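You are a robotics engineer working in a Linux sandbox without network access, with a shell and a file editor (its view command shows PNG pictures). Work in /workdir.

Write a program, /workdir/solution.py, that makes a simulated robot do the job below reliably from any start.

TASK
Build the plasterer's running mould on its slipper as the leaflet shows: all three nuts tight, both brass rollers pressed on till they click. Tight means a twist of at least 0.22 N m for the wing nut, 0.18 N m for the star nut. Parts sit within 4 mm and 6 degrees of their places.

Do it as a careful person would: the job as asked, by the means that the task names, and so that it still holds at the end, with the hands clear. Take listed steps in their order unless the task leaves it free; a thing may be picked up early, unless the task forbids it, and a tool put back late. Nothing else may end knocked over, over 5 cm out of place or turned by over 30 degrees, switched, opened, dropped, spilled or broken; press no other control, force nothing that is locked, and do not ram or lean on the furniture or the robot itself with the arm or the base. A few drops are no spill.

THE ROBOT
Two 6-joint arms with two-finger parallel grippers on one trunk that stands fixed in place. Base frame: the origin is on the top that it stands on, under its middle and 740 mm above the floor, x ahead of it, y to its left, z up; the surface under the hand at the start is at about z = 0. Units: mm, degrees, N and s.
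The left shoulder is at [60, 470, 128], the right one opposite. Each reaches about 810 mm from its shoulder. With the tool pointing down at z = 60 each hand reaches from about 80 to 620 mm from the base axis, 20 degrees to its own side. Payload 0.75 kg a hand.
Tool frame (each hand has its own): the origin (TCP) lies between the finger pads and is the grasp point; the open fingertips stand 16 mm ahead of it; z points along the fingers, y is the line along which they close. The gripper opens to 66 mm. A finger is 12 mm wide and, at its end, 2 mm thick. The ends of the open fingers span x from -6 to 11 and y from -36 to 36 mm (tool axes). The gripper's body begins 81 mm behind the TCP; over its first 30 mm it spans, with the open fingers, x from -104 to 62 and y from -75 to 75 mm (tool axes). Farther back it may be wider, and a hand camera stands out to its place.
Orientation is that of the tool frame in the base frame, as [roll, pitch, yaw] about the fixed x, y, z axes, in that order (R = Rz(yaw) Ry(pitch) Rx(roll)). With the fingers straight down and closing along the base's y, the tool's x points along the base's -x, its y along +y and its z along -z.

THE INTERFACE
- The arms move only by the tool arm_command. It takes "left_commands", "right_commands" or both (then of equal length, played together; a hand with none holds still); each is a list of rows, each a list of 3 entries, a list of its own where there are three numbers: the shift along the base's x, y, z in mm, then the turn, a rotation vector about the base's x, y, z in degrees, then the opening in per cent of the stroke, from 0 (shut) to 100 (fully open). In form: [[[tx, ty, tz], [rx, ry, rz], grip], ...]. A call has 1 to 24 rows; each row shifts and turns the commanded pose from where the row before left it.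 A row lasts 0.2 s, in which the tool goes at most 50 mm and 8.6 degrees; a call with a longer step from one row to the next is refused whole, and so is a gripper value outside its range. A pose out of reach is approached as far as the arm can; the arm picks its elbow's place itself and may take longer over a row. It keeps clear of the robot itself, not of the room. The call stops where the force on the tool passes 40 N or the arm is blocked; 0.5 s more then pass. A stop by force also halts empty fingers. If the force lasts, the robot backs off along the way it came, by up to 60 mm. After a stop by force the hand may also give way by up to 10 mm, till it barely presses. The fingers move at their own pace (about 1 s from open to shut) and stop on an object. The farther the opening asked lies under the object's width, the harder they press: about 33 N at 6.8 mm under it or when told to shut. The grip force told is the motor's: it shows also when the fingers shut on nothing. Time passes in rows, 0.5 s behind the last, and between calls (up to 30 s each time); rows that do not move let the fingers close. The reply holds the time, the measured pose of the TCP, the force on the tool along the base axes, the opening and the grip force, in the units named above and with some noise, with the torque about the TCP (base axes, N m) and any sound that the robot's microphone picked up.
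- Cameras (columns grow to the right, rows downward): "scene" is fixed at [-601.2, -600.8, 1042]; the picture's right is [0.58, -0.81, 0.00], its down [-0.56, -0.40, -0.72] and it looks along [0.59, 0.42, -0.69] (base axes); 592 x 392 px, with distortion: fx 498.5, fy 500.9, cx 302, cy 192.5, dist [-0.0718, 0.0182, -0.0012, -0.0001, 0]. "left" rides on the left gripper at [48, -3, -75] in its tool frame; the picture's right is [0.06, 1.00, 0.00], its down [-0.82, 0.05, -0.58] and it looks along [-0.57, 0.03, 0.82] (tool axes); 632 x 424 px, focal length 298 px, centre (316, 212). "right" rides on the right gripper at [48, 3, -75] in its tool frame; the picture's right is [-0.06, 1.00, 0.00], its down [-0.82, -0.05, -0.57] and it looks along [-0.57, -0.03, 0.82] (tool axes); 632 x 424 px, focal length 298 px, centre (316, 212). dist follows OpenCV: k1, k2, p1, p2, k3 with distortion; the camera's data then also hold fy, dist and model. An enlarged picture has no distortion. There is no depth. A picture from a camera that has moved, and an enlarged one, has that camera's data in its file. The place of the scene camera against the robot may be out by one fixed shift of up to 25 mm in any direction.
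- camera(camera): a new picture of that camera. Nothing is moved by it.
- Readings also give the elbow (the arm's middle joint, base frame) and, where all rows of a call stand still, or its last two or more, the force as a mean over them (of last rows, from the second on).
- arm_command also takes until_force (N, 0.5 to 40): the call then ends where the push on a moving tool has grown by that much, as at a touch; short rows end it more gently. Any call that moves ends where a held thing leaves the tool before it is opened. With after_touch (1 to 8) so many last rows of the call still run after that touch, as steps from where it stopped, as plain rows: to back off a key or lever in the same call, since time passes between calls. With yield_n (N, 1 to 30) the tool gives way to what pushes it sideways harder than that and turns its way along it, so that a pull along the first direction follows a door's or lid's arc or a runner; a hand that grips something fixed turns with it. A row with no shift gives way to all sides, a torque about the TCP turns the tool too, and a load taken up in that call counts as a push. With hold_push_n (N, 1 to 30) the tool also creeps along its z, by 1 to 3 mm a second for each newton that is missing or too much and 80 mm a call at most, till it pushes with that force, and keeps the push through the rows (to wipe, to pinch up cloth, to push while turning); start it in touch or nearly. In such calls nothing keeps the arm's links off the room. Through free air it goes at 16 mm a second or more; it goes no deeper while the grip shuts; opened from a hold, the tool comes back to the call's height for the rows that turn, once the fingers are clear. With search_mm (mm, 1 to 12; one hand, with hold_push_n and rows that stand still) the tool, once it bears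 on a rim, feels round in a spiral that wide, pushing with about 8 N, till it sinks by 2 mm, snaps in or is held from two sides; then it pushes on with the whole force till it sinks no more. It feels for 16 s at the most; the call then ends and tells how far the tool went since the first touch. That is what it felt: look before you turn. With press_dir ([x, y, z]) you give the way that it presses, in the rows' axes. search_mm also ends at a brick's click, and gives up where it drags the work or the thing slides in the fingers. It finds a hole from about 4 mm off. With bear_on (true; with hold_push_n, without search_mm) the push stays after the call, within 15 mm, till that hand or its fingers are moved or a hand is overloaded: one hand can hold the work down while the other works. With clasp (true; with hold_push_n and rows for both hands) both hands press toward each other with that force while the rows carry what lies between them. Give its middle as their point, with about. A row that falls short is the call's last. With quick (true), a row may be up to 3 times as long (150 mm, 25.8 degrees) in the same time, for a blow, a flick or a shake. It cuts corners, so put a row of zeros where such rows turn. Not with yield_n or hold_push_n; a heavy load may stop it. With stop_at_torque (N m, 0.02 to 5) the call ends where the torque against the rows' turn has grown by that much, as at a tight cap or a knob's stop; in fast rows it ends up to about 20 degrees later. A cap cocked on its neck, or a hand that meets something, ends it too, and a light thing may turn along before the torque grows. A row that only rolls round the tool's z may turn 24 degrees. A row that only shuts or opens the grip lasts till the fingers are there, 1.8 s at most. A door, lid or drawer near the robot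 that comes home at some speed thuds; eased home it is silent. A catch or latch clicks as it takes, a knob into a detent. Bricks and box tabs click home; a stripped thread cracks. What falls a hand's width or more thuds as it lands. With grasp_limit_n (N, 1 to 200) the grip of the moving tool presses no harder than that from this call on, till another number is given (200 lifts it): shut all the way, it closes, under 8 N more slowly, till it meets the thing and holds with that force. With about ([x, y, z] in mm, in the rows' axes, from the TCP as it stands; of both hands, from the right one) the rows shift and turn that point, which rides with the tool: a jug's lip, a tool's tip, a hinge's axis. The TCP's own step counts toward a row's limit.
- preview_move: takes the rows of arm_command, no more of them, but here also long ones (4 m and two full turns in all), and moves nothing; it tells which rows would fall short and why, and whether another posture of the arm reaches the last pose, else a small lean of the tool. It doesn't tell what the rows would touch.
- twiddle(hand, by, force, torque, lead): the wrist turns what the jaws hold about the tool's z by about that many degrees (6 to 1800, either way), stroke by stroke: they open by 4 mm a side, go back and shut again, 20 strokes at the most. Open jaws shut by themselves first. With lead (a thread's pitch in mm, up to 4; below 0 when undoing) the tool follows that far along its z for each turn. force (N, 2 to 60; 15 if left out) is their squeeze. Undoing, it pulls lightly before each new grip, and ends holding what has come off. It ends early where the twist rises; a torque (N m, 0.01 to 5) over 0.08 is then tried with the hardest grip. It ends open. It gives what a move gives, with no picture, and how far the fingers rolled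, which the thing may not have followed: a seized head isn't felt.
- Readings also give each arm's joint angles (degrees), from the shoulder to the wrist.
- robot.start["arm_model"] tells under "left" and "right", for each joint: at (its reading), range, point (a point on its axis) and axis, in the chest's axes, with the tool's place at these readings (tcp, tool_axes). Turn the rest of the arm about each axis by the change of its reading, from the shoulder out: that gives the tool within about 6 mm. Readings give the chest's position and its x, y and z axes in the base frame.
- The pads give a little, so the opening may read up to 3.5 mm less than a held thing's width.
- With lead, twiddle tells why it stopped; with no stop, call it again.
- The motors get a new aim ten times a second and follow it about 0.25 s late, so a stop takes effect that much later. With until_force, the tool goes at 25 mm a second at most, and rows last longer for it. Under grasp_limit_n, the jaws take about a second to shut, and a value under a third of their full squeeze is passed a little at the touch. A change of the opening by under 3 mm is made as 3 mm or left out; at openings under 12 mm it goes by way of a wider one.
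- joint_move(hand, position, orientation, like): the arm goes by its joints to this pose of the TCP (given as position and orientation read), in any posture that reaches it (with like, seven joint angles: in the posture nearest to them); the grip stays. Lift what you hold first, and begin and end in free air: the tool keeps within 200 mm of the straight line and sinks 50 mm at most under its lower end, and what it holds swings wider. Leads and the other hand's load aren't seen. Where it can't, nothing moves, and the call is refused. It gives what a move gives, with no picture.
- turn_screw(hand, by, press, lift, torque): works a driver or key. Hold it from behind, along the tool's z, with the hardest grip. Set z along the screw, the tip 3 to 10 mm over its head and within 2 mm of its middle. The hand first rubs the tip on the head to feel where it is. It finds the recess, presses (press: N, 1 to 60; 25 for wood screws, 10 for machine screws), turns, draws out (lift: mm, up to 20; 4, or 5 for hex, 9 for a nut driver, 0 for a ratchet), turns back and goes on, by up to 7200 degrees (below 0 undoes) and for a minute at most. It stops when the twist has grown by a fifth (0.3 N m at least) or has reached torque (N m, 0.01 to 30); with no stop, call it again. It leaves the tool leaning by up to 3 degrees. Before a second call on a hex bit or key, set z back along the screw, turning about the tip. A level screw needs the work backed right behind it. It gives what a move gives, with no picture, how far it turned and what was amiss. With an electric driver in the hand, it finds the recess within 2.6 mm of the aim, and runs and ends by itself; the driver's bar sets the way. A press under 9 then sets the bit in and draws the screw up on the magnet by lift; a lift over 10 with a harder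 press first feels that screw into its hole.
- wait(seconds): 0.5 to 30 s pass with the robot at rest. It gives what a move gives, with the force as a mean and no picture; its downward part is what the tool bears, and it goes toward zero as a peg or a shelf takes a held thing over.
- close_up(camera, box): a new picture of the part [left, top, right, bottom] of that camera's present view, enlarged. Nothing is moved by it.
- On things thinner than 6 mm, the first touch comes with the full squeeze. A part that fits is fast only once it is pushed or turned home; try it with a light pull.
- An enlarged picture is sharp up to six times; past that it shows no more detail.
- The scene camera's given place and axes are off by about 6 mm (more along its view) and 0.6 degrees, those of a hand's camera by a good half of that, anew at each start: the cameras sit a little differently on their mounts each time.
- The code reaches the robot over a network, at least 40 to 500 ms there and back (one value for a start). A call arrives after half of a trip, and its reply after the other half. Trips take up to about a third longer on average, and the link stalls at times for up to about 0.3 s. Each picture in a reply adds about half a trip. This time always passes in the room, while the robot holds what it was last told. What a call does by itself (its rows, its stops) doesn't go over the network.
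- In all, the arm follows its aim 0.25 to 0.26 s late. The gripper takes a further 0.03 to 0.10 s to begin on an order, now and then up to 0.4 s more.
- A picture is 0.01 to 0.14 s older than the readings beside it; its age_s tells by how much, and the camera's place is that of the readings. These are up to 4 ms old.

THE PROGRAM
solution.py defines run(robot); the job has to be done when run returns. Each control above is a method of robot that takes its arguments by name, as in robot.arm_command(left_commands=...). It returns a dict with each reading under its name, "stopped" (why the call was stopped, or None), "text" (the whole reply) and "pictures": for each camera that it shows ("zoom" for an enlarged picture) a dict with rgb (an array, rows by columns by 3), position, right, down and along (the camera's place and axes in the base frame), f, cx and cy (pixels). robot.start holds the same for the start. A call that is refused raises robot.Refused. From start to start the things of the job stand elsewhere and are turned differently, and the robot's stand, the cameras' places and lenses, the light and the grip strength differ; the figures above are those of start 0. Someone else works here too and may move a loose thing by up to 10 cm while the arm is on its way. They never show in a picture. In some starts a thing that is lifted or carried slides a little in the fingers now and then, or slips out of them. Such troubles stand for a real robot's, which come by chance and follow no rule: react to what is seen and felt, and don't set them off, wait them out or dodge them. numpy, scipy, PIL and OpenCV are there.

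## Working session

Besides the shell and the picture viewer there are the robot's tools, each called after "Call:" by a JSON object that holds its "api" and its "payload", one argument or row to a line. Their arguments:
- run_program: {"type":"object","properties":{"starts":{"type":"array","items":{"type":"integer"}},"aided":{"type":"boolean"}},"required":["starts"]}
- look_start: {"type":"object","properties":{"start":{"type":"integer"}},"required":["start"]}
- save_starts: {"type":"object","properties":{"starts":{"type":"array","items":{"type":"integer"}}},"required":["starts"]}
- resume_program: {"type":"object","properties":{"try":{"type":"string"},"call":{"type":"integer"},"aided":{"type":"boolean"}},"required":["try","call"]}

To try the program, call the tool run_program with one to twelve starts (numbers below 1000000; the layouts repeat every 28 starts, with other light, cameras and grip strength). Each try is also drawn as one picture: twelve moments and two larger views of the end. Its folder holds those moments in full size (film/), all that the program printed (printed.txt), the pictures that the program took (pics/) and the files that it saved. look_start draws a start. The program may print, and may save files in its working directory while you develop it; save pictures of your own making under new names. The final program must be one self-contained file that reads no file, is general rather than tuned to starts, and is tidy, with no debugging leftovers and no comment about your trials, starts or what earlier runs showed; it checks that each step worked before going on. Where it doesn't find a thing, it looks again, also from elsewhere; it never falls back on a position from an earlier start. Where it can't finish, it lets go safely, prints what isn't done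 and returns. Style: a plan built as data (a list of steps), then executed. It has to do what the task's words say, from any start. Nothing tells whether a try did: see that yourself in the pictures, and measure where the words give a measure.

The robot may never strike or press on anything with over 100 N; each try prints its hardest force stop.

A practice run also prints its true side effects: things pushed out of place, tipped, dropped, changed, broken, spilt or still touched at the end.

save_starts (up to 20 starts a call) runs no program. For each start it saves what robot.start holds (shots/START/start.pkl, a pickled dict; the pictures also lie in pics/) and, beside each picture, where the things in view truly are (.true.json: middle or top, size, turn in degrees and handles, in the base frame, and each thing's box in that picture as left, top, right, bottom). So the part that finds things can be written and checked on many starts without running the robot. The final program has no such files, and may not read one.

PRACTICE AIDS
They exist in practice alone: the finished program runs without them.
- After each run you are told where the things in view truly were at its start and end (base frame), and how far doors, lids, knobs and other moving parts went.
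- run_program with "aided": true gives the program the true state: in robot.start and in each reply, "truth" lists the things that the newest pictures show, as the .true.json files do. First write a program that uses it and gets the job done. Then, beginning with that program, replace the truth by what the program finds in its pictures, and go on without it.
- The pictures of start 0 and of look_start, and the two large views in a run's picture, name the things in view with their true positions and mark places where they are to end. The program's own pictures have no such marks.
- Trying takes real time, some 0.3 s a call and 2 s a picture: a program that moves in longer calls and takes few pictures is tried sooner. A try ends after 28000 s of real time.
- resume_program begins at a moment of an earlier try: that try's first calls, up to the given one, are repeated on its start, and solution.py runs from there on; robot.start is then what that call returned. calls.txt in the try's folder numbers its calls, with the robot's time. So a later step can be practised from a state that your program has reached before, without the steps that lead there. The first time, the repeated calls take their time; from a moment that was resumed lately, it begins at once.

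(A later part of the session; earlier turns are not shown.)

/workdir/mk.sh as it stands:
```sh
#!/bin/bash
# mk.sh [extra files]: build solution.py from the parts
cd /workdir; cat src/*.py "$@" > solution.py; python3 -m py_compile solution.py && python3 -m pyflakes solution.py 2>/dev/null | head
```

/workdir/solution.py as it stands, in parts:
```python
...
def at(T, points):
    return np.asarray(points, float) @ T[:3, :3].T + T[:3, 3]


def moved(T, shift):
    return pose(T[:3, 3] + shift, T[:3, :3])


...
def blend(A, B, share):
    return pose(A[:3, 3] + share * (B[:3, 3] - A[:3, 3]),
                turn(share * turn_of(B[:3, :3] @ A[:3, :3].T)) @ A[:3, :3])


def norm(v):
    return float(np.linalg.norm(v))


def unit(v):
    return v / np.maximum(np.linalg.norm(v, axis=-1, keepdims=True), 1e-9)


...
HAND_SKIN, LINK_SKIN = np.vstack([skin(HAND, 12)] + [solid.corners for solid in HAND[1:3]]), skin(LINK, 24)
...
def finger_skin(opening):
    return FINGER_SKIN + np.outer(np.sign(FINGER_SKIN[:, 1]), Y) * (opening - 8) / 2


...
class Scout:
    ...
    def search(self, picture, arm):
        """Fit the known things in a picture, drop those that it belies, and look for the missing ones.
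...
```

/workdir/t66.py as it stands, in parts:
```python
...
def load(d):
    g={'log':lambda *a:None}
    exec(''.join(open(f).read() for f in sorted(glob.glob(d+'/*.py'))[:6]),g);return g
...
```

```bash
cd /workdir; cat src/b_shapes.py | sed -n 1,200p
```

```text
# ---------------------------------------------------------------- the things' shapes

BENCH, WOOD, PALE, STEEL, ZINC, GREEN, BRASS, BLACK, HOLE, ROBOT, PAPER, GLINT = range(12)
BLUNT, SHARP, LIDS = range(3)


class Solid:
    """A convex solid between two rings of corners. It shows no edges, all, or only those of its lids."""

    def __init__(self, low, high, stuff, sharp=SHARP):
        low, high = np.array(low, float), np.array(high, float)
        n = len(low)
        self.corners = np.vstack([low, high])
        self.stuff, self.sharp = stuff, sharp
        self.middle = self.corners.mean(0)
        self.low, self.high = self.corners.min(0), self.corners.max(0)
        self.radius = np.linalg.norm(self.corners - self.middle, axis=1).max()
        low2, high2 = np.roll(low, -1, 0), np.roll(high, -1, 0)
        normals = unit(np.vstack([np.cross(low, low2).sum(0), np.cross(high, high2).sum(0),
                                  np.cross(high2 - low, high - low2)]))
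        spots = np.vstack([low.mean(0), high.mean(0), (low + low2 + high + high2) / 4])
        self.normals = normals * np.sign(((spots - self.middle) * normals).sum(1))[:, None]
        self.offsets = (self.normals * spots).sum(1)
        i = np.arange(n)
        j = (i + 1) % n
        self.ends = np.vstack([np.c_[i, j], np.c_[i + n, j + n], np.c_[j, j + n]])
        self.faces = np.vstack([np.c_[0 * i, i + 2], np.c_[0 * i + 1, i + 2], np.c_[i + 2, j + 2]])
        self.creased = (self.normals[self.faces[:, 0]] * self.normals[self.faces[:, 1]]).sum(1) < 0.6

    def hit(self, eye, rays):
        """How far along each ray it is met (inf where missed), and on which face."""
        towards = rays @ self.normals.T
        towards[np.abs(towards) < 1e-9] = 1e-9
        t = (self.offsets - self.normals @ eye) / towards
        entering = np.where(towards < 0, t, -np.inf)
        face, near = entering.argmax(1), entering.max(1)
        met = (near < np.where(towards > 0, t, np.inf).min(1)) & (near > 0)
        return np.where(met, near, np.inf), face


def prism(outline, axis, low, high, stuff, sharp=SHARP):
    return Solid(np.insert(np.array(outline, float), axis, low, 1),
                 np.insert(np.array(outline, float), axis, high, 1), stuff, sharp)


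def box(xs, ys, zs, stuff, sharp=SHARP):
    return prism([(xs[0], ys[0]), (xs[1], ys[0]), (xs[1], ys[1]), (xs[0], ys[1])], 2, *zs, stuff, sharp)


def post(x, y, zs, radius, stuff, top_radius=None, sides=20, sharp=SHARP):
    a = np.arange(sides) * 2 * np.pi / sides
    ring = np.c_[np.cos(a), np.sin(a), 0 * a] * (1 + 3.3 / sides ** 2)
    return Solid(ring * radius + (x, y, zs[0]), ring * (top_radius or radius) + (x, y, zs[1]), stuff, sharp)


def disc(x, y, z, radius, stuff=HOLE):
    """A patch on a face: a dark hole, or bare metal that glints."""
    return post(x, y, (z - 0.02, z + 0.02), radius, stuff, sharp=LIDS)


def pin(x, y, zs, radius, stuff, chamfer=1.3):
    neck = zs[1] - chamfer
    return [post(x, y, (zs[0], neck), radius, stuff, sharp=BLUNT),
            post(x, y, (neck, zs[1]), radius, stuff, radius - chamfer, sharp=BLUNT),
            disc(x, y, zs[1], radius - chamfer, GLINT if stuff == STEEL else stuff)]


def profile(levels, back, ys, stuff):
    """A plate with a straight back edge; levels are (z, x) points up its moulded front edge."""
    return [prism([(x0, z0), (back, z0), (back, z1), (x1, z1)], 1, *ys, stuff)
            for (z0, x0), (z1, x1) in zip(levels, levels[1:]) if z1 > z0]


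def slipper_shape():
    """The board with its mortise and, on each side, a stud, a dowel and a roller pin."""
    solids = [box((-58, 58), (-140, 140), (0, 22), WOOD), box((-25.4, 25.4), (-9.4, 9.4), (21.98, 22.02), HOLE, LIDS)]
    for side in (1, -1):
        solids += pin(42, side * 107, (22, 53), 4, STEEL, 0.95) + pin(42, side * 43.8, (22, 38), 4, PALE)
        solids += pin(-50, side * 115, (22, 34.5), 4, STEEL)
    return solids


def stock_shape():
    """The moulded plate with a tenon below and a stud on top."""
    levels = [(0, -55), (17.2, -55), (17.2, -36), (27.5, -36), (29, -26), (36, -14), (48, -5), (61, -1), (82.3, 0),
              (82.3, -14), (93, -17), (101, -27), (102.3, -37), (102.3, -55), (124.5, -55)]
    tenon = [box((-25, 25), (-9, 9), (-16, 0), WOOD), box((-23, 23), (-7, 7), (-18, -16), WOOD, BLUNT)]
    return profile(levels, 55, (-9, 9), WOOD) + tenon + pin(12, 0, (124.5, 140), 3.0, STEEL, 0.9)


def template_shape():
    """The zinc sheet with its tab and the flange that it hangs by, in the stock's frame."""
    levels = [(0, -55), (16, -55), (16, -40), (26, -40), (28, -28), (34, -17), (46, -8), (60, -4), (79.7, -3),
              (79.7, -17), (91, -21), (98, -29), (99.5, -39), (99.5, -55), (126, -55)]
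    tab, flange = box((-55, -30), (-12, -9.5), (126, 149), ZINC), box((-4, 26), (-9.5, 9), (123.5, 126), ZINC)
    return profile(levels, 26, (-12, -9.5), ZINC) + [tab, flange, disc(12, 0, 126, 4)]


def brace_shape():
    """A foot with two holes, an upright and a strut."""
    strut = prism([(-15.6, 11.6), (3.6, 11.6), (42.5, 68), (42.5, 94.9)], 0, -7.9, 7.9, WOOD)
    return [box((-14, 14), (-56, 56), (0, 11.6), WOOD), box((-7.9, 7.9), (42.5, 56), (11.6, 95), WOOD), strut,
            disc(0, 22.1, 11.6, 4.5), disc(0, -41.1, 11.6, 4.5)]


def washer_shape():
    return [post(0, 0, (0, 5), 11.25, STEEL, sides=24, sharp=LIDS), disc(0, 0, 5, 5, GLINT), disc(0, 0, 0, 5, GLINT)]


def wing_shape():
    wing = np.array([(6.6, 0.8), (20.87, 13.74), (21.07, 18.63), (19.24, 22.8), (12.6, 21.8), (6.6, 11.5)])
    hub = [post(0, 0, (0, 11.1), 7.74, STEEL, 7.94, sides=24), disc(0, 0, 11.1, 4.3, GLINT)]
    return hub + [prism(wing * (side, 1), 0, -1.9, 1.9, STEEL) for side in (1, -1)]


def star_shape():
    """A knob of six lobes with a chamfered top, on a stem."""
    lobes = np.radians(np.arange(0, 360, 60))
    knob = [post(11.25 * np.cos(a), 11.25 * np.sin(a), (17, 27.3), 5.75, BLACK, sides=14) for a in lobes]
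    knob += [post(0, 0, (17, 27.3), 14.35, BLACK)]
    rims = [solid.corners[len(solid.corners) // 2:] for solid in knob]
    chamfers = [Solid(rim, rim * (14.5 / 17, 14.5 / 17, 29 / 27.3), BLACK) for rim in rims]
    stem = [post(0, 0, (0, 14.5), 7.7, BLACK), post(0, 0, (14.5, 17), 7.7, BLACK, 14.35), disc(0, 0, 0, 4)]
    return knob + chamfers + stem


def roller_shape():
    return [post(0, 0, (0, 15.8), 12, BRASS, sides=28), post(0, 0, (15.8, 17.8), 12, BRASS, 8, sides=28),
            disc(0, 0, 0, 4.6)]


def tray_shape():
    """The board with the two pegs for the washers."""
    solids = [box((-60, 60), (-75, 75), (0, 8), GREEN)]
    for y in (40, -40):
        solids += [post(-28, y, (8, 18), 7.5, GREEN, sharp=BLUNT)] + pin(-28, y, (18, 24), 3, STEEL)
    return solids


def socket_shape():
    """The block that the stock stands in, in the stock's frame."""
    return [box((-60, 60), (-30, 30), (-22, 0), GREEN)]


def hanger_shape():
    """The stand that the template hangs on, in the template's frame."""
    return [box((-30, 50), (-30, 30), (-14, -6), GREEN), box((-60, 32.6), (-22, -6), (-14, -1.5), GREEN),
            box((-4, 26), (-9, 9), (-6, 123.5), GREEN)] + pin(12, 0, (123.5, 133), 2.7, STEEL)


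def leaflet_shape():
    return [prism([(-96, 0), (-93, 0), (60, 263), (57, 265)], 1, -210, 210, PAPER),
            prism([(-93, 0), (96, 0), (60, 263)], 1, -205, 205, PAPER, BLUNT)]


def trunk_shape():
    solids = [post(0, 0, (0, 80), 48, ROBOT, sides=12, sharp=BLUNT), post(-8, 0, (80, 700), 28, ROBOT, sides=8, sharp=BLUNT)]
    for y in (470, -470):
        solids += [post(60, y, (0, 14), 104, ROBOT, sides=8, sharp=BLUNT),
                   post(60, y, (14, 150), 58, ROBOT, sides=12, sharp=BLUNT),
                   box((-125, 0), (y - 45, y + 45), (0, 75), ROBOT, BLUNT)]
    return solids


def finger_shape(opening):
    """Both fingers in the tool's frame."""
    solids = []
    for side in (1, -1):
        rings = [[(x, side * (opening / 2 + y), z) for x, y in ((x0, y0), (x1, y0), (x1, y1), (x0, y1))]
                 for x0, x1, y0, y1, z in ((-1.84, 8.15, 0, 1.37, 15.5), (-20.2, 18.35, 5.1, 23.5, -35),
                                           (-24, 27, 4, 27, -43), (-28, 30, 4, 28, -58), (-22, 22, 4, 24, -78))]
        solids += [Solid(a, b, ROBOT, BLUNT if k else SHARP) for k, (a, b) in enumerate(zip(rings, rings[1:]))]
    return solids


# The gripper's body, the camera, the bracket opposite to that, and the wrist.
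HAND = [box((-30, 30), (-75, 75), (-104, -78), ROBOT, BLUNT),
        prism([(28, -66), (48, -66), (62.5, -81), (62.5, -104), (28, -104)], 1, -18, 18, ROBOT, BLUNT),
        prism([(-30, -112), (-72, -92), (-104, -104), (-98, -142), (-30, -140)], 1, -24, 24, ROBOT, BLUNT),
        box((-30, 30), (-30, 30), (-225, -104), ROBOT, BLUNT)]
LINK = [box((-25, 320), (-27, 27), (-27, 27), ROBOT, BLUNT)]


def skin(solids, spacing):
    """Points all over the surfaces of some solids."""
    def divide(a, b):
        return np.linspace(a, b, int(np.linalg.norm(b - a, axis=-1).max() / spacing) + 2)

    points = []
    for solid in solids:
        rings = solid.corners.reshape(2, -1, 3)
        rims = np.concatenate([divide(rings[:, k - 1], rings[:, k])[1:] for k in range(rings.shape[1])])
        middles = rings.mean(1)
        points += [divide(rims[:, 0], rims[:, 1])] + [divide(rims[:, k], 0 * rims[:, k] + middles[k]) for k in (0, 1)]
    points = np.vstack([p.reshape(-1, 3) for p in points])
    return points[np.unique(np.floor(points / (0.5 * spacing)), axis=0, return_index=True)[1]]
```

```bash
cd /workdir; cat src/g_hands.py
```

```text
# ---------------------------------------------------------------- grips

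Grip = namedtuple("Grip", "cost pose held width play")
Move = namedtuple("Move", "cost grip opening")
# A part starts to go onto its pin or into its hole at the height of entry, with the point that is its mouth.
WayOn = namedtuple("WayOn", "entry mouth near_enough")
FAIR, FLANGE = 10.0, 123.5


def slid(thing):
    """How far a thing may slide and turn in the fingers: mostly down, and about the line through the pads."""
    return (1.2, 0.7, 5, 6, 6, 6) if thing.name in SYMMETRY else (1.2, 0.7, 5, 1, 6, 1)


def pinch(point, heading, lean, roll=0.0):
    """The tool's pose with the ends of its pads on both sides of a point."""
    axes = downward(heading, lean) @ turn(X * roll)
    return pose(point - axes @ PADS, axes)


def cornered(height, lean):
    """Where the pads have to be for the lowest corner of the fingertips to be at this height."""
    return Z * (height + 5 * np.sqrt(2) * np.cos(np.radians(abs(lean) - 45)))


def grips(point, width, headings, leans, cost=0.0, skews=(0,), rolls=(0,), stays=0.0, shy=0.0):
    """Grips at a point, or with the fingertips' corner at a height; the pads stay shy of it by so much.
    Closing turns the thing by their skew, and by their roll but for a share that stays."""
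    def spot(heading, lean):
        back = turn(Z * heading) @ X * np.sign(lean) * shy
        return back + (cornered(point, lean) if np.isscalar(point) else point)

    return [Grip(cost + (lean / 35) ** 2 + abs(skew) / 20 + abs(roll) / 8, pinch(spot(heading, lean), heading + skew, lean, roll),
                 pinch(spot(heading, lean), heading, lean, stays * roll), width, np.array([0, 0, 0, abs(roll), 0, abs(skew)]) / 2)
            for lean in leans for heading in headings for skew in skews for roll in rolls]


ALL_ROUND, LEANS, STEEP, TILTS = range(0, 360, 10), range(-56, 57, 4), range(-56, 57, 8), (-22, -11, 11, 22)
SLANTED, STRETCHED = np.outer((1, -1), range(28, 57, 4)).ravel(), np.outer((1, -1), np.arange(44, 67, 1.5)).ravel()
ACROSS = [90 + side + off for side in (0, 180) for off in range(-30, 31, 10)]
GRIPS = {kind: sorted(ways, key=first) for kind, ways in {
    "slipper": grips((41.7, 0, 17), 32.6, (90, 270), range(-12, 13, 6)),
    "stock": grips((14, 0, 106), 18, (0, 180), range(-28, 29, 7)),
    "template": grips((-42.5, -10.75, 137), 2.5, (0, 180), range(-28, 29, 7)),
    "brace": grips((0, 23, 54), 15.8, (90, 270), range(-42, 43, 7)),
    "washer": grips(0.4, 21.5, ALL_ROUND, LEANS) + grips(1.6, 21.5, ALL_ROUND, LEANS, 0.3)
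    + [grip for height, cost, rolls in ((5.6, 0.5, (-8, 0, 8)), (5.6, 2.0, (-24, -16, 16, 24)), (3.3, 0.5, (-24, -16, 16, 24)), (3.3, 1.5, (-32, 32)))
       for grip in grips((0, 0, height), 21.5, ALL_ROUND, SLANTED, cost, rolls=rolls, stays=0.8)],
    "wing nut": grips(3.0, 15, ACROSS, LEANS) + grips(3.5, 15, ACROSS, STEEP, rolls=TILTS) + grips((0, 0, 16), 41, (0, 180), LEANS, 0.5)
    + [grip for y in (-15.5, 15.5) for grip in grips((0, y, 17), 3.6, (90, 270), STEEP, 1.5, (-40, -20, 0, 20, 40), (-15, 0, 15))],
    "star nut": grips((0, 0, 22.5), 30, range(30, 360, 60), LEANS, 0, (-20, -10, 0, 10, 20))
    + grips((0, 0, 22.5), 31, ALL_ROUND, STEEP, 1.0, rolls=(0,) + TILTS) + grips(19.0, 31, ALL_ROUND, STRETCHED, 1.5)
    + grips((0, 0, 24), 31, ALL_ROUND, (-28, -20, -14, -8, 8, 14, 20, 28), 4.0, rolls=(-30, -16, -10, -5, 5, 10, 16, 30), shy=6),
    "roller": grips(4.0, 24, ALL_ROUND, LEANS) + grips((0, 0, 12), 24, ALL_ROUND, STEEP, rolls=TILTS)
    + grips(9.0, 24, ALL_ROUND, STRETCHED, 1.0) + [grip for height, cost, shy in ((10.0, 3.0, 5), (11.0, 6.0, 8), (11.0, 10.0, 11))
                                                   for grip in grips(height, 23, ALL_ROUND, STRETCHED, cost, shy=shy)],
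}.items()}
FINE_SKINS = {kind: skin(SHAPES[kind], 2.5) for kind in SYMMETRY}


def righting(kind, *jaws):
    """Grips from all sides that fingers can get to, for jaws of (point, width, (heading, roll) ways to close, cost)."""
    def free(grip):
        points = at(grip.pose, np.vstack([finger_skin(min(grip.width + 7, OPEN)), HAND_SKIN]))
        return kind in SYMMETRY or gaps(points, [(SHAPES[kind], np.eye(4))], 1).min() > 0.5

    return list(filter(free, (
        Grip(cost, T, T, width, np.zeros(6)) for point, width, ways, cost in jaws for heading, roll in ways
        for lean in np.arange(-180, 180, 7.5) for T in [pose(point, downward(heading, lean, roll)) @ pose(-PADS)])))


ALONG_X, ALONG_Y, ALONG_Z = ((90, 0), (270, 0)), ((0, 0), (180, 0)), ((0, 90), (0, -90))
ANY_WAY = [(heading, 0) for heading in range(0, 360, 15)]
RIGHTING = {kind: righting(kind, *jaws) for kind, jaws in {
    "stock": [((26.5, 0, 58), 57.5, ALONG_X, 0.3), ((26.5, 0, 62), 57, ALONG_X, 0), ((12, 0, 133), 6, ALONG_X, 3),
              ((-46, 0, 113), 22.2, ALONG_Z, 3), ((-46, 0, 8.6), 17.2, ALONG_Z, 3), ((0, 0, -9), 50, ALONG_X, 2)],
    "template": [((11, 2, 125), 30, ALONG_X, 0), ((-42.5, -10.75, 138), 25, ALONG_X, 0), ((11, 2, 124.75), 2.5, ALONG_Z, 1),
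                 ((11.5, -10.75, 70), 29, ALONG_X, 2), ((-47, -10.75, 113), 26.5, ALONG_Z, 3)]
    + [((11.5, y, 70), 29, ALONG_X, 4) for y in (-15.4, -6.1)],
    "brace": [((0, 49.25, 22), 13.5, ALONG_Y, 0), ((0, 23, 54), 15.8, ALONG_X, 0), ((0, -35, 6), 28, ALONG_X, 2)]
    + [((x, y, 5.8), 11.6, ALONG_Z, 1.5) for x in (-5, 5) for y in (-45, -28)],
    "wing nut": [((x, 0, 16), 41, ALONG_Y, abs(x) / 4) for x in (-3.5, -2, 0, 2, 3.5)]
    + [((0, 0, 7), 15, [(heading, 0) for heading in ACROSS], 0)] + [((0, y, 17), 3.6, ALONG_X, 1.5) for y in (-15.5, 15.5)],
    "star nut": [((0, 0, 21), 31, ANY_WAY, 0)],
    "roller": [((0, 0, 9), 24, ANY_WAY, 0)],
}.items()}


def slant(axes):
    """How ill it suits the fingers to point and close along these axes (any number of sets) as they take or let go."""
    lean, roll = np.degrees(np.arccos(np.clip(-axes[..., 2, 2], -1, 1))), np.degrees(np.abs(axes[..., 2, 1]))
    return np.where((lean < 63) & (roll < 25), (lean / 35) ** 2 + roll / 8, np.inf)


def fallen(kind, T):
    return kind in RIGHTING and tilt_of(T) > 20


def grips_between(kind, start, goals):
    """The grips by which to take a thing from a pose to one of some goals, the best first."""
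    if not (fallen(kind, start) or fallen(kind, goals[0])):
        return GRIPS[kind]
    poses = np.array([grip.pose for grip in RIGHTING[kind]])
    costs = slant(start @ poses) + slant(np.array(goals)[:, None] @ poses).min(0)
    return sorted((grip._replace(cost=grip.cost + cost) for grip, cost in zip(RIGHTING[kind], costs) if cost < np.inf), key=first)


def laid(kind, spot, axes):
    """The pose in which a thing with these axes rests on a spot of the bench."""
    points = SKINS[kind] @ axes.T
    return pose(spot[:3, 3] - np.r_[(points.min(0) + points.max(0))[:2] / 2, points[:, 2].min()], axes)


def way_up(arm, T):
    """The shift for each mm of height by which a hand comes to a pose and leaves it. Near its own shoulder, it follows its lean."""
    axis, side = T[:3, 2] / T[2, 2], unit(T[:3, 1] * (1, 1, 0))
    return Z if arm.spare(arm.joints(T), OPEN) > 25 else axis - side * (axis @ side)


def span(arm, kind, start, grip):
    """The opening at which the fingers just clear a thing in a pose as they come down to a grip."""
    if kind not in FINE_SKINS:
        return grip.width + 1
    T = start @ grip.pose
    points = at(start, FINE_SKINS[kind]) - np.multiply.outer((0, 6, 12), way_up(arm, T))[:, None]
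    x, y, z = (at(inv(T), np.vstack(points)) - FINGERTIPS).T
    return 2 * (np.abs(y) + 0.1 * z)[(z < 1) & (np.abs(x) < 5.5 - 0.28 * z)].max(initial=grip.width / 2)


def overhang(T, opening, level):
    """How far a tool pose has to rise for the fingers, and by more the hand, to stay above a level."""
    return max(level + 0.3 - at(T, finger_skin(opening))[:, 2].min(), level + 3.5 - at(T, HAND_SKIN)[:, 2].min(), 0.0)


def remembered(method):
    """Has a method of an arm, a tool pose and further values keep its answers till the hands' memo is cleared."""
    def lookup(self, arm, T, *rest):
        key = (method, arm, np.round(T * 20).astype(int).tobytes(), rest)
        if key not in self.memo:
            self.memo[key] = method(self, arm, T, *rest)
        return self.memo[key]
    return lookup


# ---------------------------------------------------------------- taking and putting

class Hands:
    """Taking things and putting them somewhere."""

    def __init__(self, cell):
        self.cell, self.failures, self.memo = cell, [], {}

    def footing(self, thing, T):
        """The level that the fingers have to stay above for a thing in this pose."""
        tray, level = self.cell.one("tray"), at(T, SKINS[thing.name])[:, 2].min()
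        if thing.name == "template" and not fallen(thing.name, T):
            level += FLANGE
        if over(tray, T[:3, 3]):
            return tray.solids[0].high[2]
        return round(level + 1.2 * (level > 100), 1) if level > 4 else 0.0

    def obstacles(self, thing, level):
        """All but a thing itself that stands higher than a level."""
        if (thing, level) not in self.memo:
            bodies = [body.shape for body in self.cell.things if body.known and body is not thing] + [TRUNK]
            kept = [([solid for solid in solids if at(T, solid.corners)[:, 2].max() > level + 2], T) for solids, T in bodies]
            self.memo[thing, level] = [body for body in kept if body[0]]
        return self.memo[thing, level]

    @remembered
    def strain(self, arm, T):
        """How ill a tool pose suits an arm; infinite where it is out of reach. Poses like those that failed count as ill."""
        q = arm.joints(T)
        if joint_room(q) < 0.4 or joint_room(arm.joints(moved(T, way_up(arm, T) * 30))) < 0.2:
            return np.inf
        failed = sum(3 * np.exp(-(norm(step_of(inv(F) @ T)) / 18) ** 2) for F in self.failures)
        return failed + 1.0 / joint_room(q) + 0.3 * (q[3] / 60) ** 2 + (max(50 - q[2], 0) / 30) ** 2 + 0.2 * (q[5] / 170) ** 2

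    @remembered
    def crowding(self, arm, T, opening, thing, level):
        """How narrow it is for the hand to come down to a pose at a thing; infinite if it can't."""
        obstacles, above = self.obstacles(thing, level), at(T, HAND_SKIN)[:, 2].min() - level
        if overhang(T, opening, level) > 0.6 or arm.spare(arm.joints(T), opening) < -9:
            return np.inf
        if gaps(at(T, finger_skin(opening)), obstacles, 1).min() < 0.7:
            return np.inf
        path = [arm.joints(moved(T, shift)) for shift in np.outer((0, 6, 15, 30), way_up(arm, T))]
        fingers, rest, _ = self.cell.room(arm, path, obstacles, opening, within=16, floor=-16)
        return 3 / fingers + 12 / rest + (max(12 - above, 0) / 4) ** 2 if fingers > 0.7 and rest > 4 else np.inf

    @remembered
    def hindrance(self, arm, T, opening):
        """How near the robot's own check comes to keeping the hand from a pose; infinite if it does."""
        if arm.spare(arm.joints(T), opening) > 25:
            return 0.0
        if abs(arm.opening - opening) > 5:
            arm.set_grip(opening)
        inwards = T[:3, 1] * np.sign(T[:3, 1] @ (arm.shoulder - T[:3, 3]))
        T = moved(T, inwards * (opening - arm.opening) / 2)
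        for rise, margin, cost in ((0, 1, np.inf), (22, 3, np.inf), (0, 3, 6.0), (0, 5.5, 2.5), (0, 8, 0.8)):
            if not self.cell.reaches(arm, moved(T, way_up(arm, T) * rise), margin):
                return cost
        return 0.0

    @remembered
    def ending(self, arm, T, width, thing, level):
        """How ill it suits to let go of a thing at this tool pose, or as much higher as the fingers need."""
        cost = self.strain(arm, T)
        rise = overhang(T, width + 8, level) if cost < np.inf else np.inf
        if rise > (8 if level else 15) or arm.spare(arm.joints(T), width + 8) < 16:
            return np.inf
        return cost + rise / 4 + self.crowding(arm, moved(T, Z * rise), width + 8, thing, level)

    def best_move(self, arm, thing, start, goals, bound=np.inf):
        """The best way for an arm to take a thing from a pose to one of the goals at less than a cost, or None."""
        here, there, best = self.footing(thing, start), self.footing(thing, goals[0]), None
        in_reach = all(norm(T[:3, 3] - arm.shoulder) < 800 for T in (start, goals[0]))
        for grip in grips_between(thing.name, start, goals) if in_reach else ():
            if grip.cost + 2.2 >= bound:
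                break
            T, ways = start @ grip.pose, []
            cost = grip.cost + self.strain(arm, T)
            for slack in (4, 8, 13) if cost + 2.1 < bound else ():
                opening = min(span(arm, thing.name, start, grip) + slack, OPEN)
                crowding = self.crowding(arm, T, opening, thing, here)
                if crowding == np.inf:
                    break
                ways.append(Move(cost + 4 / slack + crowding, grip, opening))
            if ways and min(way.cost for way in ways) + 0.9 < bound:
                more = min(self.ending(arm, goal @ grip.held, grip.width, thing, there) for goal in goals)
                for way in ways:
                    hindrance = self.hindrance(arm, T, way.opening) if way.cost + more < bound else 0.0
                    if way.cost + more + hindrance < bound:
                        best = way._replace(cost=way.cost + more + hindrance)
                        bound = best.cost
                    if hindrance > 0:
                        break
        return best

    def choose(self, arm, things, goals, limit=np.inf):
        """The best way within a limit of cost to take one of the things to one of the goals: (thing, move) or None."""
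        best = None
        for thing in sorted(things, key=lambda thing: -thing.pose[0, 3]):
            move = self.best_move(arm, thing, thing.pose, goals, limit)
            if move:
                best, limit = (thing, move), move.cost
        return best

    def watch(self, arm, thing, *others):
        """Look at a thing, first in the whole view with all round it and then enlarged."""
        cell, self.memo = self.cell, {}
        slacks = {thing: slid(thing) if thing is arm.load else NUDGED}
        seen = cell.look(arm, [*others, thing], slacks=slacks)[thing]
        points = at(thing.pose, SKINS[thing.name])
        if cell.frame(arm, points) is not None:
            seen = cell.look(arm, [thing], points, slacks)[thing]
        return seen

    def confirm(self, arm, thing, *others):
        """Make sure that a thing is about where it should be, if need be from other sides."""
        for attempt in range(3):
            if self.watch(arm, thing, *others):
                return
            here = unit(thing.pose[:3, 3] - arm.camera.pose[:3, 3])
            if attempt == 2 or not self.cell.go_and_see(arm, at(thing.pose, SKINS[thing.name][::20]), 170, liking=lambda ray: -ray @ here):
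                raise Trouble("the %s isn't where it should be" % thing.name, thing)

    def approach(self, arm, thing, local, opening):
        """Bring the hand to 2 mm above a tool pose in a thing's frame, looking at the thing on the way."""
        cell, way = self.cell, way_up(arm, thing.pose @ local)
        hover = max(at(thing.pose, SKINS[thing.name])[:, 2].max() + 14 - at(thing.pose @ local, PADS)[2], 25)
        self.failures.append(thing.pose @ local)
        arm.set_grip(opening or 18)
        cell.travel(arm, moved(thing.pose @ local, way * hover))
        arm.pause()
        seen = self.watch(arm, thing, *cell.landmarks(thing))
        if not seen:
            raise Trouble("the %s isn't where it was" % thing.name, thing)
        if not opening:
            arm.set_grip(0)
        if self.crowding(arm, thing.pose @ local, max(opening - 4, 0), thing, self.footing(thing, thing.pose)) == np.inf:
            raise Trouble("there is too little room at the %s" % thing.name)
        arm.settle(moved(thing.pose @ local, way * (hover - 4)), 1.5)
        arm.line(moved(thing.pose @ local, way * 4))
        cell.look(arm, [thing], at(thing.pose, SKINS[thing.name]))
        arm.settle(moved(thing.pose @ local, way * 2), 1.0, tries=3)

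    def take(self, arm, thing, move):
        grip = move.grip
        self.cell.park(self.cell.other(arm))
        self.approach(arm, thing, grip.pose, move.opening)
        arm.line(thing.pose @ grip.pose, free=False)
        if self.footing(thing, thing.pose) > 100:
            arm.settle(thing.pose @ grip.pose, 0.6, tries=3)
        off = step_of(inv(arm.pose) @ thing.pose @ grip.pose)
        log('   off', off, arm.short)
        leeway = (move.opening - span(arm, thing.name, thing.pose, grip)) / 2 + 1
        if abs(off[1]) > leeway or norm(off[:3]) > (3.5 if thing.name == "washer" else 6):
            raise Trouble("the fingers don't get round the %s" % thing.name)
        thing.upset = thing.name != "slipper"
        arm.set_grip(0)
        widest = grip.width + (1.5 if thing.name == "wing nut" else 4.5)
        if not max(grip.width - 4.5, 0.3 * grip.width) < arm.opening < widest:
            raise Trouble("the fingers missed the %s" % thing.name, thing)
        self.failures.pop()
        held = arm.pose @ nudge(off * (1, 0, 1, 0, 1, 0)) @ inv(grip.held)
        thing.put(arm, held, grip.play + (0.8, 0.4, 0.8, 1, 1.2, 2), arm.pose @ pose(PADS))
        thing.loosen((0, 0, 0, 0, 0, 6 * (thing.name in SYMMETRY)))
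        arm.load, arm.clamp = thing, arm.opening

    @staticmethod
    def lift(arm, height, plumb=8.0):
        """Rise by a height, the first of it straight up."""
        start, way = arm.pose, way_up(arm, arm.pose)
        if way is not Z:
            arm.line(moved(start, Z * plumb))
        arm.line(moved(start, Z * plumb + way * (height - plumb)))

    def grab(self, arm, thing, move):
        """Take a thing, lift it clear, and see how it lies in the fingers."""
        self.take(arm, thing, move)
        self.lift(arm, *{"stock": (40, 25), "template": (25, 20)}.get(thing.name, [30]))
        seen = self.watch(arm, thing)
        log('in hand', thing.name, seen, arm.opening, step_of(inv(move.grip.held) @ inv(thing.local)))

    @staticmethod
    def tool_for(arm, T):
        """The tool's pose that brings its load to this pose."""
        return T @ inv(arm.load.local)

    def cramped(self, arm, goal):
        """Whether the hand can't bring its load to a goal, as that now lies in the fingers."""
        T, level = self.tool_for(arm, goal), self.footing(arm.load, goal)
        rise = overhang(T, arm.clamp + 8, level)
        q = arm.joints(moved(T, Z * rise))
        fingers, rest, _ = self.cell.room(arm, [q], self.obstacles(arm.load, level), arm.clamp + 4, within=8, floor=-2)
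        return rise > (11 if level else 19) or joint_room(q) < -0.2 or fingers < -0.5 or rest < 3

    def landing(self, arm, goals):
        """The goal that suits the load best as it lies in the hand."""
        def cost(goal):
            T = self.tool_for(arm, goal)
            return min(self.ending(arm, T, arm.clamp, arm.load, self.footing(arm.load, goal)), 50) + min(self.strain(arm, T), 50) / 100

        self.memo = {}
        for goal in sorted(goals, key=cost):
            if not self.cramped(arm, goal):
                return goal
        raise Trouble("there is no room to put the %s down" % arm.load.name)

    def let_go(self, arm, parent, T, spreads):
        """Open the fingers, note the load as resting in that pose, and rise clear of it."""
        thing, arm.load = arm.load, None
        arm.set_grip(min(arm.opening + 9, OPEN))
        thing.put(parent, T, spreads, pose(T[:3, 3]))
        rising = at(arm.pose, finger_skin(arm.opening)) + np.multiply.outer(range(0, 100, 6), Z)[:, None]
        if thing.name not in SYMMETRY and gaps(np.vstack(rising), [thing.shape], 1).min() < -1.5:
            arm.line(arm.pose @ pose(-Z * 50))
        tips = at(arm.pose, finger_skin(arm.opening))[:, 2].min()
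        self.lift(arm, max(at(T, SKINS[thing.name])[:, 2].max() + 16 - tips, 20))

    def lower(self, arm, goal, entry):
        """Let the load down in short, light steps; gives how far above the goal it stopped."""
        thing = arm.load
        for step in (4, 4, 6, 7, 7, 7, 7, 7):
            before = thing.pose[2, 3] - goal[2, 3]
            arm.line(self.tool_for(arm, moved(goal, Z * max(min(before, entry) - step, -1.5))), 6, free=False)
            height = thing.pose[2, 3] - goal[2, 3]
            log('   lower', step_of(inv(goal) @ thing.pose))
            if height < 0.7 or before - height < 1.0:
                break
        return height

    def sighting(self, arm, T, target):
        """A tool pose near this one from which the hand's camera sees some points past its load."""
        cell, thing = self.cell, arm.load
        obstacles, load = cell.around(arm, thing), at(thing.local, SKINS[thing.name])
        rated = []
        for heading in range(0, 360, 30):
            for far in (0, 12, 24):
                near = moved(T, turn(Z * heading) @ X * far)
                eye, q = at(near, arm.camera.local[:3, 3]), arm.joints(near)
                depth = cast(obstacles + [(arm.fingers.solids, near), (thing.solids, near @ thing.local)], eye, unit(target - eye))[0]
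                hidden = (depth < np.linalg.norm(target - eye, axis=1) - 6).mean()
                if joint_room(q) > 0.5:
                    rated.append((hidden + far / 100, len(rated), near, q))
        for _, _, near, q in sorted(rated):
            if cell.room(arm, [q], obstacles, load=load).min() > 7:
                return near
        return T

    def put(self, arm, parent, goals, way_on=WayOn(0.0, (0, 0, 0), 3.5)):
        """Bring the load to one of the goals, on a thing or on the bench, and let go of it there; gives its pose on that."""
        cell, thing, (entry, mouth, near_enough) = self.cell, arm.load, way_on
        local = self.landing(arm, goals) if parent is None else inv(parent.pose) @ self.landing(arm, goals)

        def goal(height=0.0):
            return moved(local if parent is None else parent.pose @ local, Z * height)

        def ring():
            return at(goal(entry), np.array(mouth) + [(x, y, 0) for x in (-7, 0, 7) for y in (-7, 0, 7)])

        def look(things, enlarged=True):
            points = np.vstack([at(thing.pose, SKINS[thing.name]), ring()]) if enlarged else None
            seen, self.memo = cell.look(arm, things, points, {thing: slid(thing), parent: NUDGED}), {}
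            if self.cramped(arm, goal()):
                raise Trouble("the %s lies badly in the fingers" % thing.name)
            return seen

        near = [body for body in cell.things if parent is not None and (
            body is parent or body.parent is parent and norm(body.pose[:3, 3] - goal()[:3, 3]) < 150)]
        rise = overhang(self.tool_for(arm, goal()), arm.clamp + 8, self.footing(thing, goal()))
        entry = max(entry, rise)
        cell.travel(arm, self.sighting(arm, self.tool_for(arm, goal(entry + 15)), ring()))
        arm.pause()
        seen = [look(near + [thing], enlarged) for enlarged in (False, True)]
        if near and not any(result[body] for result in seen for body in near):
            raise Trouble("the %s isn't where it was" % parent.name, parent)
        arm.line(self.tool_for(arm, goal(entry + 7)))
        for deeper in (0, 0, 1.7, -1.7, 3.4, -3.4):
            look([thing] + near)
            aside = deeper * unit((thing.pose - arm.camera.pose)[:3, 3] * (1, 1, 0))
            arm.settle(self.tool_for(arm, moved(goal(entry + 3), aside)), 0.6 if entry > rise else 1.0, at(thing.local, mouth))
            log('   aligned', deeper, step_of(inv(goal()) @ thing.pose))
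            if self.lower(arm, moved(goal(rise), aside), entry - rise) < near_enough:
                self.let_go(arm, parent, goal(), (0.4, 0.4, 1.5, 0.5, 0.5, 1.5) if entry > rise else (1, 1, 0.1, 0.1, 0.1, 2))
                return local
            arm.line(self.tool_for(arm, goal(entry + 5)))
            thing.loosen(np.multiply(slid(thing), 0.3), arm.pivot())
        raise Trouble("the %s doesn't go on" % thing.name)

    @staticmethod
    def creep(arm, T):
        """Go to a pose in short steps that sink little, so as to press only lightly on what the fingers rest on."""
        sink = 2.5
        for left in range(int(norm((T - arm.pose)[:3, 3]) / 3.5) + 1, 0, -1):
            step = blend(arm.pose, T, 1 / left)
            reply = arm.line(moved(step, Z * max(arm.pose[2, 3] - sink - step[2, 3], 0)), 5, free=False)
            sink = np.interp(reply[arm.side + "_force"][2], (4, 12), (2.5, -1))

    def drag(self, arm, washer, goals):
        """Draw a washer that can't be pinched into the open, with a corner of the shut fingertips in its hole."""
        level, hole = self.footing(washer, washer.pose), at(washer.pose, Z * 5)
        obstacles = self.obstacles(washer, level)
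        start = np.r_[hole[:2], level + 2.5]
        if hole[2] > level + 13:
            return False

        def gap(a, b):
            return gaps(np.linspace(a, b, 15), obstacles, 40).min()

        rays = [turn(Z * heading) @ X for heading in range(0, 360, 15)]
        turns = [start + ray * far for ray in rays for far in (7, 14, 24) if gap(start, start + ray * far) > min(gap(start, start), 11.5) - 0.3]
        ways = [(via, via + ray * far) for via in turns if gap(via, via) > 12 for ray in rays[::2] for far in (10, 25, 40)]
        ways = [(via, end) for via, end in ways if gap(via, end) > 12
                and all(self.footing(washer, pose(end * (1, 1, 0) + 11 * ray)) == level for ray in rays[::6])]
        ways.sort(key=lambda way: (norm(way[0] - start) + norm(way[1] - way[0])) / 6 - min(gap(way[1], way[1]), 32) - way[1][0] / 8)
        tried = []
        for via, end in ways:
            if len(tried) < 8 and all(norm(end - other) > 10 for other in tried):
                tried.append(end)
                move = self.best_move(arm, washer, pose(end - Z * 2.5), goals, FAIR)
                points = [hole - Z * 3, start + unit(via - start) * 6 - Z * 0.5, via - Z * 0.5, end - Z * 0.5]
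                rated = [(sum(self.strain(arm, T) + self.crowding(arm, T, 0, washer, level) for T in path) + 4 * grip.cost, k, path)
                         for k, grip in enumerate(grips(0, 0, ALL_ROUND, (-52, -45, -38, 38, 45, 52)) * bool(move))
                         for path in [[pose(point) @ grip.pose for point in points]]]
                for cost, _, path in sorted(rated)[:12]:
                    if cost < np.inf and all(self.hindrance(arm, T, 0) < np.inf for T in path):
                        log('drag', start, via, end, cost, move.cost)
                        self.cell.park(self.cell.other(arm))
                        self.approach(arm, washer, inv(washer.pose) @ moved(path[0], Z * 2), 0)
                        shift = at(washer.pose, Z * 5) - hole
                        for T in path:
                            self.creep(arm, moved(T, shift * (1, 1, 0)))
                        self.lift(arm, 30)
                        washer.put(None, pose(end - Z * 2.5 + shift * (1, 1, 0)), (2, 2, 0.1, 0.1, 0.1, 2))
                        self.confirm(arm, washer, *self.cell.landmarks(washer))
                        return True
        return False
```

```bash
cd /workdir; ./mk.sh; cat > t69.py <<'E'
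import pickle,re,numpy as np
from solution import *
d=pickle.load(open('runs/042_start18/trunk.pkl','rb'))
S=[];F=[]
for r in d:
    t=r['text'];A,B=r['A'],r['B'];u=unit(B[:3,3]-A[:3,3])
    if 'joint 6' in t: continue
    if 'meet' in t:
        s=float(re.search(r'short by ([\d.]+)',t).group(1));S.append((r,moved(B,-u*s)))
    elif 'every' in t: F.append((r,[blend(A,B,k) for k in np.linspace(0,1,60)]))
for r,T in S:
    f=at(T,finger_skin(r['op']));h=at(T,HAND_SKIN)
    a=np.linalg.norm(f[:,:2],axis=1);b=np.linalg.norm(h[:,:2],axis=1)
    print('%.0f %4.0f %4.0f'%(r['op'],r['lean'],r['z']),T[:3,3].round(),'fing %.1f'%a.min(),f[a.argmin()].round(),finger_skin(r['op'])[a.argmin()].round(),'hand %.1f'%b.min(),h[b.argmin()].round(),HAND_SKIN[b.argmin()].round())
out=[]
for r,P in F:
    f=np.vstack([at(T,finger_skin(r['op'])) for T in P]);h=np.vstack([at(T,HAND_SKIN) for T in P])
    a=np.linalg.norm(f[:,:2],axis=1);b=np.linalg.norm(h[:,:2],axis=1)
    out.append((a.min(),f[a.argmin()].round(),b.min(),h[b.argmin()].round()))
for o in sorted(out,key=lambda o:min(o[0],o[2]))[:14]: print(o)
E
python3 t69.py
```

```text
27  -57    9 [53. 15.  9.] fing 36.4 [32. 17.  2.] [ -2. -15.  16.] hand 80.6 [ 60.  54. 153.] [-104.  -24. -104.]
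27  -53   16 [44. 34. 16.] fing 41.5 [25. 33.  8.] [ -2. -14.  16.] hand 74.0 [ 54.  51. 162.] [-104.   -5. -104.]
27  -56   25 [30. 68. 25.] fing 54.1 [21. 50. 18.] [-2. 15. 16.] hand 83.4 [ 64.  53. 170.] [-104.   24. -104.]
27   46   27 [47. 65. 27.] fing 53.1 [48. 23. 76.] [ 27. -40. -43.] hand 63.0 [ 61. -16. 102.] [ 30. -75. -78.]
27  -49   20 [60. 17. 20.] fing 46.1 [41. 21. 12.] [ -2. -15.  16.] hand 68.7 [ 54.  42. 167.] [-104.  -24. -104.]
27   54   27 [20. 80. 27.] fing 48.2 [31. 37. 74.] [ 27. -40. -43.] hand 50.2 [50. -2. 97.] [ 30. -75. -78.]
27  -54   25 [ 5. 79. 25.] fing 55.4 [20. 52. 49.] [-15.  30. -19.] hand 70.5 [ 33.  62. 171.] [-104.   24. -104.]
27  -58   13 [45. 24. 13.] fing 37.0 [25. 27.  6.] [ -2. -14.  16.] hand 83.0 [ 68.  47. 156.] [-104.   -5. -104.]
27  -42   17 [44. 69. 17.] fing 53.8 [46. 27. 65.] [-24.  40. -43.] hand 57.0 [ 32.  47. 164.] [-104.   24. -104.]
27  -54   98 [21. 51. 98.] fing 36.1 [18. 31. 91.] [-2. 15. 16.] hand 68.8 [ 53.  44. 244.] [-104.   24. -104.]
27  -59   30 [28. 67. 30.] fing 53.1 [26. 47. 23.] [-2. 15. 16.] hand 98.7 [ 71.  69. 173.] [-104.   24. -104.]
27  -64   33 [-8. 80. 33.] fing 54.6 [14. 53. 58.] [-16.  32. -23.] hand 70.7 [67. 23. 94.] [-30.  75. -78.]
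27  -63   23 [-8. 79. 23.] fing 55.9 [10. 55. 42.] [-13.  28. -16.] hand 76.9 [71. 29. 86.] [-30.  75. -78.]
27  -59   61 [-5. 74. 61.] fing 47.5 [17. 45. 89.] [-17.  33. -27.] hand 63.7 [ 62.  13. 127.] [-30.  75. -78.]
27  -66   51 [34. 68. 51.] fing 56.5 [32. 47. 46.] [-2. 15. 16.] hand 120.8 [ 90.  81. 188.] [-104.   24. -104.]
27  -59   14 [-1. 81. 14.] fing 55.7 [18. 53. 39.] [-16.  32. -23.] hand 69.3 [66. 20. 79.] [-30.  75. -78.]
40  -63   19 [ 3. 78. 19.] fing 51.6 [ 3. 52. 14.] [-2. 21. 16.] hand 99.8 [ 55.  84. 159.] [-104.   24. -104.]
40   51   11 [26. 90. 11.] fing 54.0 [35. 41. 59.] [ 27. -47. -43.] hand 56.9 [56. 10. 84.] [ 30. -75. -78.]
40  -58   40 [42. 71. 40.] fing 54.2 [38. 39. 55.] [-11.  32. -10.] hand 77.3 [ 76. -12. 107.] [-30.  75. -78.]
40   45   28 [51. 65. 28.] fing 54.9 [35. 43. 22.] [  8. -21.  16.] hand 79.3 [ 64.  47. 108.] [ 48. -18. -66.]
40  -49    8 [44. 18.  8.] fing 38.3 [24. 30. -1.] [ -2. -20.  16.] hand 57.9 [ 51.  27. 155.] [-104.   -5. -104.]
(np.float64(39.578131846365665), array([ 38.,  11., 100.]), np.float64(62.33788534030823), array([ 59.,  21., 255.]))
(np.float64(43.6329939473178), array([41., 15., 85.]), np.float64(78.4640471574481), array([ 74.,  25., 237.]))
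(np.float64(63.358213549212856), array([60., 19.,  0.]), np.float64(45.088547428535286), array([ 44.,  12., 157.]))
(np.float64(45.40445737843559), array([ 43.,  16., 109.]), np.float64(85.10716158806677), array([ 79.,  32., 260.]))
(np.float64(73.24993499365345), array([70., 21.,  1.]), np.float64(46.07477059358411), array([ 44.,  14., 156.]))
(np.float64(75.73269442479304), array([73., 21., 75.]), np.float64(46.72345454380521), array([ 45.,  11., 167.]))
(np.float64(52.03073040249382), array([ 49.,  17., 103.]), np.float64(73.16051550202522), array([ 69.,  25., 183.]))
(np.float64(52.288069186389194), array([49., 17.,  7.]), np.float64(73.60101947948854), array([ 69.,  26., 162.]))
(np.float64(52.42763093325041), array([50., 16., 64.]), np.float64(79.7614352253485), array([ 75.,  27., 141.]))
(np.float64(54.006483665392004), array([52., 15., 19.]), np.float64(62.00451489270243), array([ 58.,  21., 175.]))
(np.float64(54.128497035353085), array([49., 23., 95.]), np.float64(107.1677865991473), array([ 98.,  44., 243.]))
(np.float64(91.0927525694887), array([87., 26., 79.]), np.float64(55.55366077281905), array([ 53.,  18., 168.]))
(np.float64(55.61681237075503), array([51., 22., 20.]), np.float64(102.17825562055543), array([ 94.,  40., 169.]))
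(np.float64(77.9265624004051), array([ 75.,  23., 166.]), np.float64(56.70572223512011), array([ 55.,  14., 261.]))
```

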